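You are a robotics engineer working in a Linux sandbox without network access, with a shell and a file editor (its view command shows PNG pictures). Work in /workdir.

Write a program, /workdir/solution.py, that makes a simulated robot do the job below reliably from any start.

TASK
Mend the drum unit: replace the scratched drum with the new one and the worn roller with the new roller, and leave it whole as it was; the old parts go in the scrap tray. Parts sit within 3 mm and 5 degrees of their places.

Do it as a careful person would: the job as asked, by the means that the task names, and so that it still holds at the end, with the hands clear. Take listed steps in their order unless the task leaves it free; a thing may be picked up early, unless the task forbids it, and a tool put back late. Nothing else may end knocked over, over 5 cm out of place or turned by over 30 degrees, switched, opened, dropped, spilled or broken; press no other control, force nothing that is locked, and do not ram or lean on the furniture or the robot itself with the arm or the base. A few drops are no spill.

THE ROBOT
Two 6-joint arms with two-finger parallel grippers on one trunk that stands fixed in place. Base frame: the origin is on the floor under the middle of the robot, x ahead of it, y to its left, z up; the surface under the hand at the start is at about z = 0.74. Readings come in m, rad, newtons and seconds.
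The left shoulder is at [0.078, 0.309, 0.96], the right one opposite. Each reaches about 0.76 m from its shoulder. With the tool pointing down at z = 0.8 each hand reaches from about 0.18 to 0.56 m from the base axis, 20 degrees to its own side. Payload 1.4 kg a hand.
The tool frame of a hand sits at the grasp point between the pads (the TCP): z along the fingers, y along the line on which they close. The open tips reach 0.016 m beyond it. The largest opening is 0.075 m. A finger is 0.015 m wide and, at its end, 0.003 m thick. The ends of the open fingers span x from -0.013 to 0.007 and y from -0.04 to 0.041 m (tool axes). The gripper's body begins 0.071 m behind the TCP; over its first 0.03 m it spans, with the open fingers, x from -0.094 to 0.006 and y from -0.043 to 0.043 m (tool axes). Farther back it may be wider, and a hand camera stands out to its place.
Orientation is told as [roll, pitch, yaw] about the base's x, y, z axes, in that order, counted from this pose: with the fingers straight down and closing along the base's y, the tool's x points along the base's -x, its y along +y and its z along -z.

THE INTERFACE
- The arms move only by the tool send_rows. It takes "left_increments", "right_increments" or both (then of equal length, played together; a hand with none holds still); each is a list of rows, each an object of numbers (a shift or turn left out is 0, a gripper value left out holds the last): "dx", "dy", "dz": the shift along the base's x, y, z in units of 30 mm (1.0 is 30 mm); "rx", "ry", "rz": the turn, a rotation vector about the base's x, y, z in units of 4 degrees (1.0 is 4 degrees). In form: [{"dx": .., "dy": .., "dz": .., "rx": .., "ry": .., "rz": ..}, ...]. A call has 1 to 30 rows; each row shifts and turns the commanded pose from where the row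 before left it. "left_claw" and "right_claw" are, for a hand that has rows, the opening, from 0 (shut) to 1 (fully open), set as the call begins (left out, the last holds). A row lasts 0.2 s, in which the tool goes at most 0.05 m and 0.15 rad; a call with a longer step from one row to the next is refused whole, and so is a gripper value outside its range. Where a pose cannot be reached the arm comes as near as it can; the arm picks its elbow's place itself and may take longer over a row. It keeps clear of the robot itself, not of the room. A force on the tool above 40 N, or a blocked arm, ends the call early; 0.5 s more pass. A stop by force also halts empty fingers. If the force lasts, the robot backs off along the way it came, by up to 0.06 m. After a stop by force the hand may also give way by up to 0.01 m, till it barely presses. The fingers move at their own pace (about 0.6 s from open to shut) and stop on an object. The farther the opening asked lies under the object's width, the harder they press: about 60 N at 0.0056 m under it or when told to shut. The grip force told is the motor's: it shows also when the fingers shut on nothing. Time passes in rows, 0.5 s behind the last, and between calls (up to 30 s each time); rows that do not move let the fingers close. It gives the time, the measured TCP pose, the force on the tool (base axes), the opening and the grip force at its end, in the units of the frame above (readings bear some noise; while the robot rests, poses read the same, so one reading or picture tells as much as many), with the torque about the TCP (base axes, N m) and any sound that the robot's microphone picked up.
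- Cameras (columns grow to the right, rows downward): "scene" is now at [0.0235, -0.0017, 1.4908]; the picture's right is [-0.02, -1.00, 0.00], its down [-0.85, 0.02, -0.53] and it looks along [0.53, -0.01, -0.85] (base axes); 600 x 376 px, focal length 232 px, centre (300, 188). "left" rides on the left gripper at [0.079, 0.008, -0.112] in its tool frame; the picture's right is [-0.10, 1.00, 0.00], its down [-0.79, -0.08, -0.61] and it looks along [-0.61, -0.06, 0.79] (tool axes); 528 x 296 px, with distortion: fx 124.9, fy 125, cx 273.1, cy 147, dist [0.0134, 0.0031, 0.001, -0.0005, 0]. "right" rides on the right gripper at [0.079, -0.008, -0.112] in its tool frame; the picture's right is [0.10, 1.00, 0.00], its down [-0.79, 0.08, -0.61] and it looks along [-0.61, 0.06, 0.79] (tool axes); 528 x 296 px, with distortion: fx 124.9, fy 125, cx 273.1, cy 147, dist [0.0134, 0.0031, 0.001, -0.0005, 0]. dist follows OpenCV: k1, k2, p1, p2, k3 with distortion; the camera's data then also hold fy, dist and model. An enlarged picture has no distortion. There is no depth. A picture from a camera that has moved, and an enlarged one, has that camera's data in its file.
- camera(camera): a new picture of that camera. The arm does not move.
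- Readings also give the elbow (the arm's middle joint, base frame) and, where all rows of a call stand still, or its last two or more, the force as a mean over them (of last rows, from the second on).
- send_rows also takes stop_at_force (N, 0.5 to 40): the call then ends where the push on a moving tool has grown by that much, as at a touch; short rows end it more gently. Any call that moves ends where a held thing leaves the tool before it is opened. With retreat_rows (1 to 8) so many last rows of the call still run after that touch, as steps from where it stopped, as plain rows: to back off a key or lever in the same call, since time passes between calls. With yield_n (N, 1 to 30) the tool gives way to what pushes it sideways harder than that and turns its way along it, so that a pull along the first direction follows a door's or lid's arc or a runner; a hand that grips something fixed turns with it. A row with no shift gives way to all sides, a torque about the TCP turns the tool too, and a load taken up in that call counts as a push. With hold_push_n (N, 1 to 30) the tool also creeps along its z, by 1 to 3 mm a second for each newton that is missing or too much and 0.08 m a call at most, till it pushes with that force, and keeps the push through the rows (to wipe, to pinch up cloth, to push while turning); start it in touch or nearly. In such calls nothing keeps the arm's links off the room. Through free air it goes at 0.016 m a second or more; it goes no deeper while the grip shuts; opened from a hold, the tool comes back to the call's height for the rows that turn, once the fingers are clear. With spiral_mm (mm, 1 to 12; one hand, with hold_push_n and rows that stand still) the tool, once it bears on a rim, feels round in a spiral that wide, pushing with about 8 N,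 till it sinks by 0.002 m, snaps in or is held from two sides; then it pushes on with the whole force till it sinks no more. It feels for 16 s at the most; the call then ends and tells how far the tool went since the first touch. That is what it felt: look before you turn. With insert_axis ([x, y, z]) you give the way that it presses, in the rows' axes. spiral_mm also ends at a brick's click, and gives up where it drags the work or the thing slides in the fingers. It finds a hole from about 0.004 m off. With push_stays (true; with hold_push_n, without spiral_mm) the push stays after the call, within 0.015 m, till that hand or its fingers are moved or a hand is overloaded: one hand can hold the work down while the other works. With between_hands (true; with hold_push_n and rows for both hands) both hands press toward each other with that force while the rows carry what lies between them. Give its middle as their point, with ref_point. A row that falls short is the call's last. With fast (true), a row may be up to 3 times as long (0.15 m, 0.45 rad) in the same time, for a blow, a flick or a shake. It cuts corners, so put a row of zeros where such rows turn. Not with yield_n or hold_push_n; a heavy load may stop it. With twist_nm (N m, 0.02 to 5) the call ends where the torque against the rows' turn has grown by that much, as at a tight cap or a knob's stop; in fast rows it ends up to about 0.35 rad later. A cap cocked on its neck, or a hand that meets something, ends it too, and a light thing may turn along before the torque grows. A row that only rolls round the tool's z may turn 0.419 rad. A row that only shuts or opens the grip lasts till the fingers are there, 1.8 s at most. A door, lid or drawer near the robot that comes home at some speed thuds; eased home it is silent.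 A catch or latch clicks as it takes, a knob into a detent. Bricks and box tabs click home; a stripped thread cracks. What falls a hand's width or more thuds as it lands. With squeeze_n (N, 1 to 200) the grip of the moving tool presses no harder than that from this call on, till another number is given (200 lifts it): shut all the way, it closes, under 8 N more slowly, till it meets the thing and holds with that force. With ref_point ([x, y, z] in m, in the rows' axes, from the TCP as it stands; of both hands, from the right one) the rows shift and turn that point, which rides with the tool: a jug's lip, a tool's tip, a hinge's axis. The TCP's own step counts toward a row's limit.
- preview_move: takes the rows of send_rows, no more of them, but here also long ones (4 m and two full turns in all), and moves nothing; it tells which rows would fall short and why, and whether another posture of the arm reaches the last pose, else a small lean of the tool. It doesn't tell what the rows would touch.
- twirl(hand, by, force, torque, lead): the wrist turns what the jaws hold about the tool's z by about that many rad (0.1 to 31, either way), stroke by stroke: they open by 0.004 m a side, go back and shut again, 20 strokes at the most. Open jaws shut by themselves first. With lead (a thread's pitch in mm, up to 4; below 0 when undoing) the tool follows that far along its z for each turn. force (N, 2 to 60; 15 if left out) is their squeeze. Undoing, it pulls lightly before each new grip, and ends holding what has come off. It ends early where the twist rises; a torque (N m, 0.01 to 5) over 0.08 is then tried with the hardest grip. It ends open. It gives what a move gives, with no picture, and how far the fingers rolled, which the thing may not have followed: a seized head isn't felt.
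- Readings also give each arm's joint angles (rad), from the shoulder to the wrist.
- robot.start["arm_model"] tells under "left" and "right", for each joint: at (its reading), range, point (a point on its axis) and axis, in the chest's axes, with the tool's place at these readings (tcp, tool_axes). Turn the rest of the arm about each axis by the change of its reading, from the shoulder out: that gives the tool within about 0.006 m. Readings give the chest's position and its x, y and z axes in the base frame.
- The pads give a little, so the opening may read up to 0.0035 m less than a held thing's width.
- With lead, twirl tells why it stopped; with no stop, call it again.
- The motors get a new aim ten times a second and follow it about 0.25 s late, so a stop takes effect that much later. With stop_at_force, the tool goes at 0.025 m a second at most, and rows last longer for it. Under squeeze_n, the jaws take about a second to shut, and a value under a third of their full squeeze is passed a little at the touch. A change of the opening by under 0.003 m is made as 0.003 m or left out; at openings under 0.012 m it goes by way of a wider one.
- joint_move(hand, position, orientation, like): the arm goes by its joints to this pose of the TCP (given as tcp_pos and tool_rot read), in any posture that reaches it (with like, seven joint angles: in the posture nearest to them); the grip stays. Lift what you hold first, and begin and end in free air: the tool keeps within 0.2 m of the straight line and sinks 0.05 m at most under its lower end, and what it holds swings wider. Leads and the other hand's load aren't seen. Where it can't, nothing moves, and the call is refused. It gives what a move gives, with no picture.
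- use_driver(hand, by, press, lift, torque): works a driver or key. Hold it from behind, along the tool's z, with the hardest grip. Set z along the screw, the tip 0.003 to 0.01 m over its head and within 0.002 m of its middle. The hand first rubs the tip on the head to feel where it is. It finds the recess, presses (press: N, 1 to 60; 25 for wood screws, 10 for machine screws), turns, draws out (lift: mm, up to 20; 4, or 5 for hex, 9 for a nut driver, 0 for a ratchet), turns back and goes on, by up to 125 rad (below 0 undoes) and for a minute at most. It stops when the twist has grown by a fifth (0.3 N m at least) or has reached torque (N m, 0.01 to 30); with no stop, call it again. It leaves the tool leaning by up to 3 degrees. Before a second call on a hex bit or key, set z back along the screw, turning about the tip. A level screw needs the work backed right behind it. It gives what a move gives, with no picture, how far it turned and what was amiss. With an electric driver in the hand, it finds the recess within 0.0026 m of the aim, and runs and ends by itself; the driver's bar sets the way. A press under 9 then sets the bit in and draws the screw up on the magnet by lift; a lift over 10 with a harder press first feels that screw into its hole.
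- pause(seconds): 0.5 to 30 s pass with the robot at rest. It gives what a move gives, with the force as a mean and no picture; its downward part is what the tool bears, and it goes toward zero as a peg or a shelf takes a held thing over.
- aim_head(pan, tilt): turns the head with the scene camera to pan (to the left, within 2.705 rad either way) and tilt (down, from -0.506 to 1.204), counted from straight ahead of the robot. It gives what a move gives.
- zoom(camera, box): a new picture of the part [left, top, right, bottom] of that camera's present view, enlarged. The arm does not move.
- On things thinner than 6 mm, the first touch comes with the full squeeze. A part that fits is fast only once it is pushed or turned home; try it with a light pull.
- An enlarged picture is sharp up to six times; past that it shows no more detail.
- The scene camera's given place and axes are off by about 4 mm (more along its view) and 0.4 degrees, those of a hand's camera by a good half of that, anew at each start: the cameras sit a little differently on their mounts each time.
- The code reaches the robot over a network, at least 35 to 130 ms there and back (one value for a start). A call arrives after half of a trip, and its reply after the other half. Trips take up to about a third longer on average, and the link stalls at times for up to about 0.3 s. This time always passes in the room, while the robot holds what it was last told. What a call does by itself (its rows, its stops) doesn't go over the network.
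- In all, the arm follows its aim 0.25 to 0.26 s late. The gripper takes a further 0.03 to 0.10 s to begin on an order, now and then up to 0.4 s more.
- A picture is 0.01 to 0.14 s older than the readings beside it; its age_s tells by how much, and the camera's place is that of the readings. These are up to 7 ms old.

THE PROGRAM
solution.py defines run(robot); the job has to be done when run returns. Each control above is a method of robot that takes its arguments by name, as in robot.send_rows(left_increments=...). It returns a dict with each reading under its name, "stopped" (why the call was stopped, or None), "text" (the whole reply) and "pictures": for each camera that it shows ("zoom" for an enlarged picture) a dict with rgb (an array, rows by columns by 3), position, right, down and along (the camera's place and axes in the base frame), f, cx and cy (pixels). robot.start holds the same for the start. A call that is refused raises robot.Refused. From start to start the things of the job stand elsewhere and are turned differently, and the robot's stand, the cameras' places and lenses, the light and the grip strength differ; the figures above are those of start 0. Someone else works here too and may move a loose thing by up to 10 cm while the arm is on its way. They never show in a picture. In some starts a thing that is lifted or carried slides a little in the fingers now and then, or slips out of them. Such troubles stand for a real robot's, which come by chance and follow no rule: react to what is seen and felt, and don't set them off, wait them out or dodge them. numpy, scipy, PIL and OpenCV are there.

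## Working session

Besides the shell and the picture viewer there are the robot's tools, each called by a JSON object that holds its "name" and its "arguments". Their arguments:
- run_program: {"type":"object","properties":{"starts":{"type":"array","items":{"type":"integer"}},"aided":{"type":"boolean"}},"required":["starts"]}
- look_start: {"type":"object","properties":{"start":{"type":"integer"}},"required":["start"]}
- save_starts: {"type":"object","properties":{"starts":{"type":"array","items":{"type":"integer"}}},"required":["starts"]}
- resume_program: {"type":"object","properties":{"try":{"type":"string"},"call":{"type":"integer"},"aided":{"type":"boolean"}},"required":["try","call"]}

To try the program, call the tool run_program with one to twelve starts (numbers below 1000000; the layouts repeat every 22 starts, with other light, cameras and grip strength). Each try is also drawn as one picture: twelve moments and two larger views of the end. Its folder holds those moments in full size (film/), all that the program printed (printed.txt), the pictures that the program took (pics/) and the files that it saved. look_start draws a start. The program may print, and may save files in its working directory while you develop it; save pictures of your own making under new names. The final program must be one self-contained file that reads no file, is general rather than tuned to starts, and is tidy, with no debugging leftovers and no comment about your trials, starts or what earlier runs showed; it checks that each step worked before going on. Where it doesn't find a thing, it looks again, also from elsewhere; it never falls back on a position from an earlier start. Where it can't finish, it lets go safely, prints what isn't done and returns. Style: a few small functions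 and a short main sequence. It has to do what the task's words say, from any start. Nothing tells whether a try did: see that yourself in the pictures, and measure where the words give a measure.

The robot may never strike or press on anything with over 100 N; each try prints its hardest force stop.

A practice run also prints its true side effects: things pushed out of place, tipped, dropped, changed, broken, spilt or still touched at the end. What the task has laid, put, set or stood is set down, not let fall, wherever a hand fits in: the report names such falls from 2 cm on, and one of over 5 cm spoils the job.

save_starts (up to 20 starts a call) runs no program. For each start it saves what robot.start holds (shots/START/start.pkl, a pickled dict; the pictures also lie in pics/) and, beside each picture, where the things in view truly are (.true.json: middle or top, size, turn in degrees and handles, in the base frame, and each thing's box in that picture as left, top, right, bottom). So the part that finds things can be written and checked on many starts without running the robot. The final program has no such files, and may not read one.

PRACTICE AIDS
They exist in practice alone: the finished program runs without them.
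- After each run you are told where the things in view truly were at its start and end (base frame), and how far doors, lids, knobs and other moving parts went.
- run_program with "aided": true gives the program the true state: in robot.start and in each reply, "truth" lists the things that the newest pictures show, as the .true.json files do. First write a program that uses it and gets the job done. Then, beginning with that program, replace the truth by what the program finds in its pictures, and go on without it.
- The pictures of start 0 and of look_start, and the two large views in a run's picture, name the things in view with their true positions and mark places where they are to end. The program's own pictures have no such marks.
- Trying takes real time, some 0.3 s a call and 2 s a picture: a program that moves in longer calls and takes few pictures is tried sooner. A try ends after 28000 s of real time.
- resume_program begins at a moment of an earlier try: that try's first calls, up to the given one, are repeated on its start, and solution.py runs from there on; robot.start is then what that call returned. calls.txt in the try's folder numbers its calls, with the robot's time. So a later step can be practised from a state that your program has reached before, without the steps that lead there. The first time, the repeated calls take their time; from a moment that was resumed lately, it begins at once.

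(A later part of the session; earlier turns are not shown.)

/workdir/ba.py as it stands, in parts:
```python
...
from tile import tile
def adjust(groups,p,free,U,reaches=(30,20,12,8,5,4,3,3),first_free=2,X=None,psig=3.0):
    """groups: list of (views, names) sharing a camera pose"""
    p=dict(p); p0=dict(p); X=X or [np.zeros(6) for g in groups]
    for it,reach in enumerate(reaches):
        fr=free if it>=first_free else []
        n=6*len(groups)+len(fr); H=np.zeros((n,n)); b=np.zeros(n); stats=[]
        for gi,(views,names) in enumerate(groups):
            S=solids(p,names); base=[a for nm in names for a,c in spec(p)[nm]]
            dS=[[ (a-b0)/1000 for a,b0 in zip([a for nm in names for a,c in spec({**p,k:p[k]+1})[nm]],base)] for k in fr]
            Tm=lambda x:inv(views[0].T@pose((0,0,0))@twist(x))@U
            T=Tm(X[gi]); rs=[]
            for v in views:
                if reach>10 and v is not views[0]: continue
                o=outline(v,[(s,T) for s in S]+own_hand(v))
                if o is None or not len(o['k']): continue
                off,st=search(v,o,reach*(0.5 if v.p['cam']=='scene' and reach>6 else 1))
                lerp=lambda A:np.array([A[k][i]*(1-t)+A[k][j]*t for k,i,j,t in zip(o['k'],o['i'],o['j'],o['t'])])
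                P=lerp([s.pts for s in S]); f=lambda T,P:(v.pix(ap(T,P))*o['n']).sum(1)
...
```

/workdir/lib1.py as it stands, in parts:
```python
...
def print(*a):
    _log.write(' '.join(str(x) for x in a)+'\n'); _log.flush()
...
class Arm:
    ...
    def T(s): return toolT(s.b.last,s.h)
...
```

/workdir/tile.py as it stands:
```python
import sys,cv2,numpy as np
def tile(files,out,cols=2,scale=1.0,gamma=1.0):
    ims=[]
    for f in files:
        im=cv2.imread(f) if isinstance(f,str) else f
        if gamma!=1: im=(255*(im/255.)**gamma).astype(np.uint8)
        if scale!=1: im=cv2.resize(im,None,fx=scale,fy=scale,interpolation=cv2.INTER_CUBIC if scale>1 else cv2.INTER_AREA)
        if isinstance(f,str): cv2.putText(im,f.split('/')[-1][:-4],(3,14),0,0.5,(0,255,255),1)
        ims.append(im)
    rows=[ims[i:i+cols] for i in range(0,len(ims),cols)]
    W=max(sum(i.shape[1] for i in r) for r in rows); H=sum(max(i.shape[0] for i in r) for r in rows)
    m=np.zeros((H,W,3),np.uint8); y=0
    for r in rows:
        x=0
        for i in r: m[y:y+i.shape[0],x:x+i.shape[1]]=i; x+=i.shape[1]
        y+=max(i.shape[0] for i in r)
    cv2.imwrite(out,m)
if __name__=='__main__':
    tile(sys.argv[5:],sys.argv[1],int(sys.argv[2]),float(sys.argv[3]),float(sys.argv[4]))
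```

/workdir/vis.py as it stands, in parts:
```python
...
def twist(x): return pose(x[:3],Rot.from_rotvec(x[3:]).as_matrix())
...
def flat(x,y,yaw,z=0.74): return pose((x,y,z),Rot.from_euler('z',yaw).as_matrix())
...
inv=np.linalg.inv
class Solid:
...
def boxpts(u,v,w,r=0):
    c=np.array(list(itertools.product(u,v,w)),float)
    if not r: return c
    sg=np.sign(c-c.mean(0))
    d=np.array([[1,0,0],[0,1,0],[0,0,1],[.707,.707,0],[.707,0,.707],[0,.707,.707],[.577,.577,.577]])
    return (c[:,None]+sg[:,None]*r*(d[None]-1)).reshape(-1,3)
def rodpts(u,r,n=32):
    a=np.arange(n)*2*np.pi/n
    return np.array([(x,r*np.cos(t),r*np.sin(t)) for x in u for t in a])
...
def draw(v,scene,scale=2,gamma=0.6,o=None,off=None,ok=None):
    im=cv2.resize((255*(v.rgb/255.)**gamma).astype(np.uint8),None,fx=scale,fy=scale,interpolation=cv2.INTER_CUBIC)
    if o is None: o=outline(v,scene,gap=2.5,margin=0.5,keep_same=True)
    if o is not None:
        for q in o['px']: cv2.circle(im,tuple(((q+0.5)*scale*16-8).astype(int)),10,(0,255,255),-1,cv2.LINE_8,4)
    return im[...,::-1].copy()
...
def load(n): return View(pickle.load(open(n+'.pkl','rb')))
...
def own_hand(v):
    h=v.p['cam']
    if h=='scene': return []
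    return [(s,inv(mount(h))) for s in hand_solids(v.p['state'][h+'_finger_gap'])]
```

View /workdir/v/a.png

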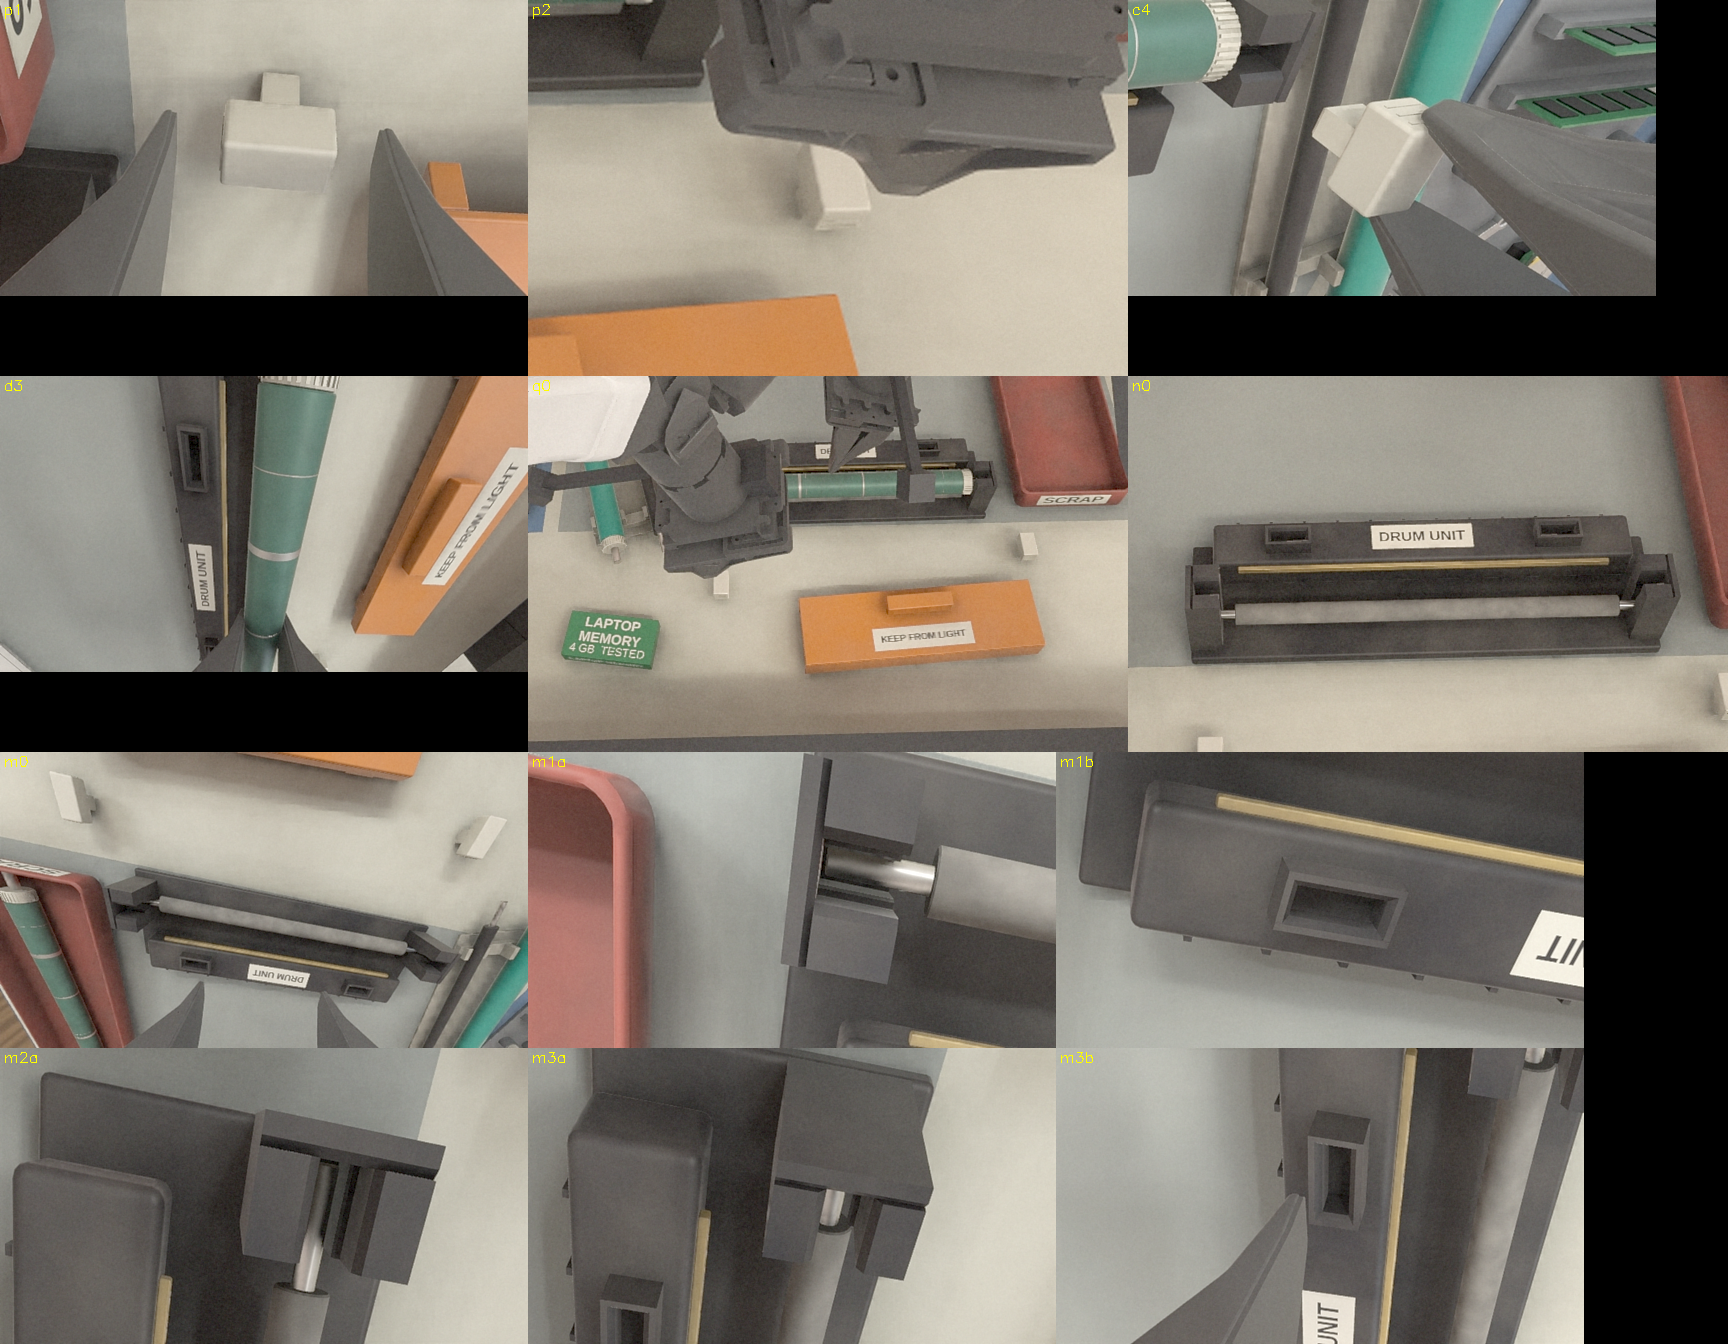

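```bash
cd /workdir; cat > model.py <<'E'
from vis import *
P0=dict(bu=139,bv0=-39,bv1=38,bw=5,pu0=120,pu1=139,pv=14,pw=60,wu=135,cheek=57,slot=4.5,ch=3,ax=-19,hu=124,hv0=10,hv1=37,hw=36,
 su=75,sx=13,sv0=18,sv1=31,sw=43,mu=30,mv0=16,mv1=34,blu=105,blv=7,blw0=30,blw1=33,
 gu=108,gv0=-36.5,gv1=26.5,gw=62,gs=35,gb=44,gbv=20,ku=30,kv0=4,kv1=18,kw=77,lu=45,lv0=-29,lv1=-9,tx=8,tv0=22,tv1=25,tw=36,cu=128,cx=7,cv=12,cw0=60,cw=74,stx=4,stv=3.8,stw=49,
 dw=44,dr=12,du=110,fu=118,fr=12,dp=4,ru=115,rr=6,rp=3,rw=26,pe=133.5)
def spec(p):
    ax=p['ax']; S={}
    H=[(boxpts((-p['bu'],p['bu']),(p['bv0'],p['bv1']),(0,p['bw']),1.5),'black'),
       (boxpts((-p['hu'],p['hu']),(p['hv0'],p['hv1']),(p['bw']-3,p['hw']),3),'black'),
       (boxpts((-p['mu'],p['mu']),(p['mv0'],p['mv1']),(p['hw']-0.1,p['hw']+0.1)),'white'),
       (boxpts((-p['blu'],p['blu']),(p['blv'],p['hv0']+1),(p['blw0'],p['blw1'])),'amber')]
    for s in(-1,1):
        H.append((boxpts((s*p['wu'],s*p['pu1']),(ax-p['pv'],ax+p['pv']),(p['bw']-1,p['pw'])),'black'))
        H.append((boxpts((s*p['su']-p['sx'],s*p['su']+p['sx']),(p['sv0'],p['sv1']),(p['hw']-1,p['sw'])),'black'))
        for t in(-1,1):
            H.append((np.array([(s*u,ax+t*v,w) for u in(p['pu0'],p['wu']) for v,w in[(p['slot'],4),(p['pv'],4),(p['pv'],p['cheek']),(p['slot']+p['ch'],p['cheek']),(p['slot'],p['cheek']-p['ch'])]]),'black'))
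    S['housing']=H
    S['guard']=[(boxpts((-p['gu'],p['gu']),(p['gv0'],p['gv1']),(p['gw']-2,p['gw'])),'orange'),
      (boxpts((-p['gu'],p['gu']),(p['gv0'],p['gv0']+2),(p['gs'],p['gw']-1)),'orange'),
      (boxpts((-p['gu'],p['gu']),(p['gbv'],p['gv1']),(p['gb'],p['gw']-1)),'orange'),
      (boxpts((-p['ku'],p['ku']),(p['kv0'],p['kv1']),(p['gw']-3,p['kw']),2),'orange'),
      (boxpts((-p['lu'],p['lu']),(p['lv0'],p['lv1']),(p['gw']-0.1,p['gw']+0.1)),'white')]
    S['guard']+=[(boxpts((s*p['su']-p['tx'],s*p['su']+p['tx']),(p['tv0'],p['tv1']),(p['tw'],p['gb']+1)),'orange') for s in(-1,1)]
    for n,s in(('clipL',-1),('clipR',1)):
        S[n]=[(boxpts((s*p['cu']-p['cx'],s*p['cu']+p['cx']),(ax-p['cv'],ax+p['cv']),(p['cw0'],p['cw']),2),'white'),(boxpts((s*p['cu']-p['stx'],s*p['cu']+p['stx']),(ax-p['stv'],ax+p['stv']),(p['stw'],p['cw0']+1)),'white')]
    S['clips']=S['clipL']+S['clipR']
    o=np.array([0,ax,p['dw']])
    S['drum']=[(rodpts((-p['du'],p['du']),p['dr'])+o,'teal')]+[(rodpts((s*p['du'],s*p['fu']),p['fr'])+o,'white') for s in(-1,1)]+[(rodpts((s*p['fu'],s*p['pe']),p['dp'],16)+o,'steel') for s in(-1,1)]
    o=np.array([0,ax,p['rw']])
    for n,c in(('worn','grey'),('roller','black')):
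        S[n]=[(rodpts((-p['ru'],p['ru']),p['rr'])+o,c)]+[(rodpts((s*p['ru'],s*p['pe']),p['rp'],16)+o,'steel') for s in(-1,1)]
    return S
def solids(p,names):
    S=spec(p); return [Solid(a,c) for n in names for a,c in S[n]]
E
sed -i 's/first_free=2,X=None,psig=3.0/first_free=2,X=None,psig=3.0,Us=None/; s/            Tm=lambda x:inv(views\[0\].T@pose((0,0,0))@twist(x))@U/            Tm=lambda x:inv(views[0].T@twist(x))@Us[gi]/' ba.py
cat > ba2.py <<'E'
from ba import *
U0=flat(0.441,-0.073,np.radians(-88.3)); N=['housing','guard','clips','drum','worn']
G=[([load('runs/005_start0/'+n) for n in g.split()],N) for g in['s0 s1 s2','a1 a2 a3','b1 b2','c1 c2','d1 d2','f1']]
G+=[([load('runs/004_start0/'+n) for n in g.split()],N) for g in['b1','c1','d1']]+[([load('runs/008_start0/h1')],N)]
Us=[U0]*len(G)
G+=[([load('runs/009_start0/'+n)],N[:1]+N[2:]) for n in('n1','n2')]; Us+=[flat(0.435,-0.082,np.radians(-89))]*2
G+=[([load('runs/010_start0/'+n) for n in g.split()],['housing','worn']) for g in ['n0 n0l n0r']+[f'm{k} m{k}a m{k}b' for k in range(6)]]; Us+=[flat(0.430,-0.087,np.radians(-90))]*7
fixed='gu cu dr ax dw pw slot ch su sx sv0 sv1 sw tx tv0 tv1 tw stx stv stw pe rw wu'.split()
p,X=adjust(G,P0,[k for k in P0 if k not in fixed],None,reaches=(35,25,18,12,8,8,5,5,4,3,3),first_free=3,Us=Us)
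pickle.dump((p,X),open('ba1.pkl','wb'))
pickle.dump((G,Us,X),open('ba2.pkl','wb'))
E
time python3 ba2.py; cat > t4.py <<'E'
from ba import *
import sys
G,Us,X=pickle.load(open('ba2.pkl','rb')); p=pickle.load(open('ba1.pkl','rb'))[0]
p.update(eval('dict(%s)'%sys.argv[2]) if len(sys.argv)>2 else {})
ims=[]
for gi,vi in eval(sys.argv[1]):
    v=G[gi][0][vi]; T=inv(G[gi][0][0].T@twist(X[gi]))@Us[gi]
    ims.append(draw(v,[(s,T) for s in solids(p,G[gi][1])]+own_hand(v),1.7,gamma=0.45))
tile(ims,'v/a.png',2)
E
python3 t4.py "[(14,1),(14,2),(15,1),(16,2),(18,1),(15,2)]"
```

```text
[array([0.2 , 0.22, 0.2 ]), array([0.21, 0.23, 0.19]), array([0.15, 0.31]), array([0.29, 0.38]), array([0.17, 0.14]), array([0.13]), array([0.09]), array([0.23]), array([0.27]), array([0.22]), array([0.26]), array([0.21]), array([0.14, 0.24, 0.26]), array([0.19, 0.26, 0.09]), array([0.11, 0.16, 0.15]), array([0.14, 0.32, 0.18]), array([0.13, 0.23, 0.1 ]), array([0.14, 0.22, 0.85]), array([0.15, 0.25, 0.13])]
{'bu': (138.7, 0.0), 'bv0': (-38.3, 0.0), 'bv1': (39.0, 0.1), 'bw': (8.3, 0.1), 'pu0': (119.4, 0.0), 'pu1': (139.0, 0.0), 'pv': (13.8, 0.0), 'cheek': (60.6, 0.1), 'hu': (125.0, 0.0), 'hv0': (9.3, 0.1), 'hv1': (39.0, 0.0), 'hw': (34.5, 0.1), 'mu': (30.1, 0.1), 'mv0': (18.2, 0.0), 'mv1': (34.4, 0.0), 'blu': (104.8, 0.1), 'blv': (7.7, 0.0), 'blw0': (27.7, 0.1), 'blw1': (30.8, 0.2), 'gv0': (-35.7, 0.0), 'gv1': (26.9, 0.0), 'gw': (62.4, 0.1), 'gs': (35.1, 0.1), 'gb': (45.7, 0.2), 'gbv': (19.3, 0.1), 'ku': (27.9, 0.3), 'kv0': (4.0, 3.0), 'kv1': (19.8, 0.2), 'kw': (74.5, 0.3), 'lu': (45.1, 0.0), 'lv0': (-28.8, 0.0), 'lv1': (-8.7, 0.0), 'cx': (7.2, 0.0), 'cv': (12.2, 0.0), 'cw0': (59.6, 0.1), 'cw': (74.7, 0.1), 'du': (110.2, 0.0), 'fu': (118.0, 0.0), 'fr': (11.9, 0.0), 'dp': (3.4, 0.1), 'ru': (113.9, 0.1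), 'rr': (6.0, 0.0), 'rp': (2.2, 0.0)}
real	0m59.249s
user	1m14.008s
sys	0m0.585s
```

View /workdir/v/a.png

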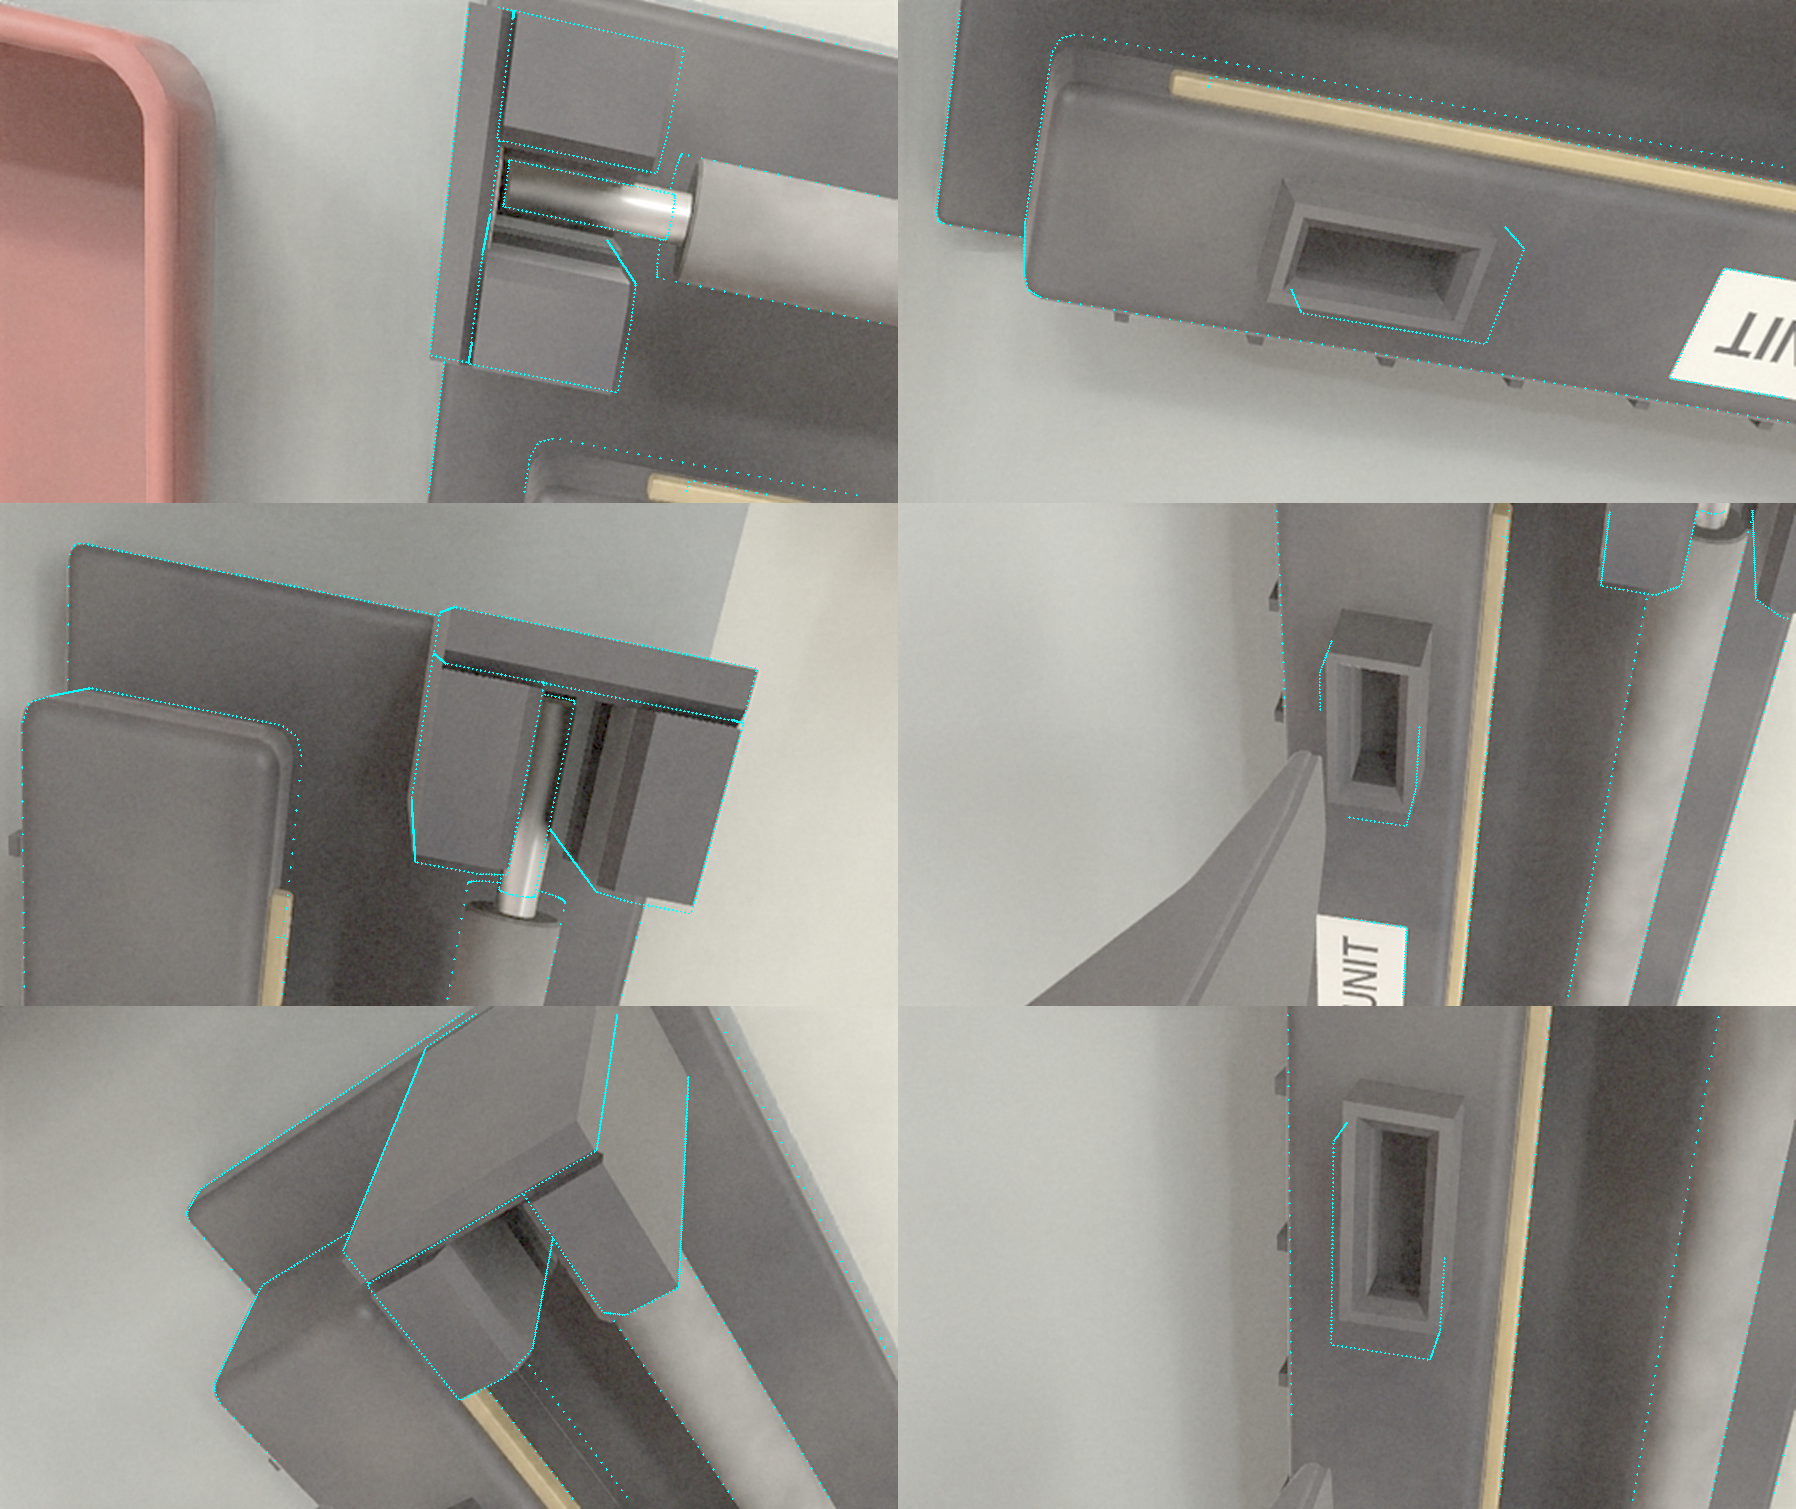

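```bash
cd /workdir; cat > t5.py <<'E'
from ba import *
G,Us,X=pickle.load(open('ba2.pkl','rb'))
def ray(gi,vi,px,off):
    v=G[gi][0][vi]; T=inv(Us[gi])@G[gi][0][0].T@twist(X[gi]); q=(np.array(px,float)-off+0.5)/1.7-0.5
    d=T[:3,:3]@v.ray(q); return T[:3,3]*1000,d/np.linalg.norm(d)
def tri(*rs):
    A=sum(np.eye(3)-np.outer(d,d) for o,d in rs); b=sum((np.eye(3)-np.outer(d,d))@o for o,d in rs); return np.linalg.solve(A,b)
def pl(r,w): o,d=r; return o+d*(w-o[2])/d[2]
A=lambda p:ray(14,2,p,(898,0)); B=lambda p:ray(15,2,p,(898,1006)); C=lambda p:ray(16,2,p,(898,503))
print('socket outer',tri(A((1296,200)),B((1464,1119)),C((1427,669))),tri(A((1267,300)),B((1343,1099)),C((1330,652))),tri(A((1463,335)),B((1340,1316))),tri(A((1497,236)),B((1440,1331))))
for w in(42,):
  print('cham',[pl(A(p),w) for p in[(1303,216),(1482,249),(1456,318),(1281,288)]],[pl(B(p),w) for p in[(1449,1131),(1357,1116),(1351,1307),(1430,1319)]])
for w in(40,):
  print('hole',[pl(B(p),w) for p in[(1438,1140),(1379,1131),(1369,1291),(1420,1299)]],[pl(C(p),w) for p in[(1403,681),(1358,673),(1351,780),(1393,787)]])
D=lambda p:ray(14,1,p,(0,0)); E=lambda p:ray(15,1,p,(0,503))
print('wall',pl(D((497,12)),60),pl(D((455,360)),60),pl(E((439,648)),60),pl(E((747,705)),60),pl(D((512,15)),58))
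print('cheek',pl(D((490,247)),60),pl(D((635,283)),60),pl(D((503,130)),60),pl(D((660,158)),60),pl(E((650,708)),60),pl(E((617,895)),60), 'cham bottom',pl(E((631,705)),57),pl(D((497,232)),57))
print('roller end',pl(D((700,158)),26),pl(D((686,278)),26), 'pin',pl(D((680,193)),26),pl(D((672,238)),26),pl(E((500,900)),26),pl(E((536,905)),26))
E
python3 t5.py; cd runs/009_start0;  python3 ../../tile.py ../../v/a.png 3 1.2 0.7 gu0.png gu1.png c4.png ../010_start0/c4.png ../010_start0/p1.png ../010_start0/p0.png
```

```text
socket outer [94.   15.68 46.62] [93.69 29.14 45.74] [66.53 29.61 44.78] [66.58 16.77 44.08]
cham [array([91.24, 19.08, 42.  ]), array([66.93, 19.25, 42.  ]), array([66.86, 28.59, 42.  ]), array([91.36, 28.57, 42.  ])] [array([91.1 , 17.48, 42.  ]), array([91.03, 28.42, 42.  ]), array([67.14, 28.65, 42.  ]), array([67.19, 18.37, 42.  ])]
hole [array([89.26, 18.96, 40.  ]), array([89.15, 26.1 , 40.  ]), array([68.84, 26.73, 40.  ]), array([68.85, 20.07, 40.  ])] [array([86.77, 19.76, 40.  ]), array([86.87, 26.16, 40.  ]), array([66.9 , 27.09, 40.  ]), array([66.83, 20.64, 40.  ])]
wall [136.38 -32.41  60.  ] [136.35  -5.22  60.  ] [135.96  -4.5   60.  ] [136.31 -32.79  60.  ] [135.04 -32.5   58.  ]
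cheek [134.31 -15.24  60.  ] [119.69 -14.71  60.  ] [134.51 -24.32  60.  ] [119.6  -24.72  60.  ] [134.71 -24.2   60.  ] [119.74 -25.29  60.  ] cham bottom [134.6 -22.9  57. ] [133.82 -16.33  57.  ]
roller end [111.81 -24.99  26.  ] [110.5  -13.48  26.  ] pin [113.28 -21.44  26.  ] [113.14 -17.07  26.  ] [112.84 -17.24  26.  ] [113.02 -21.68  26.  ]
```

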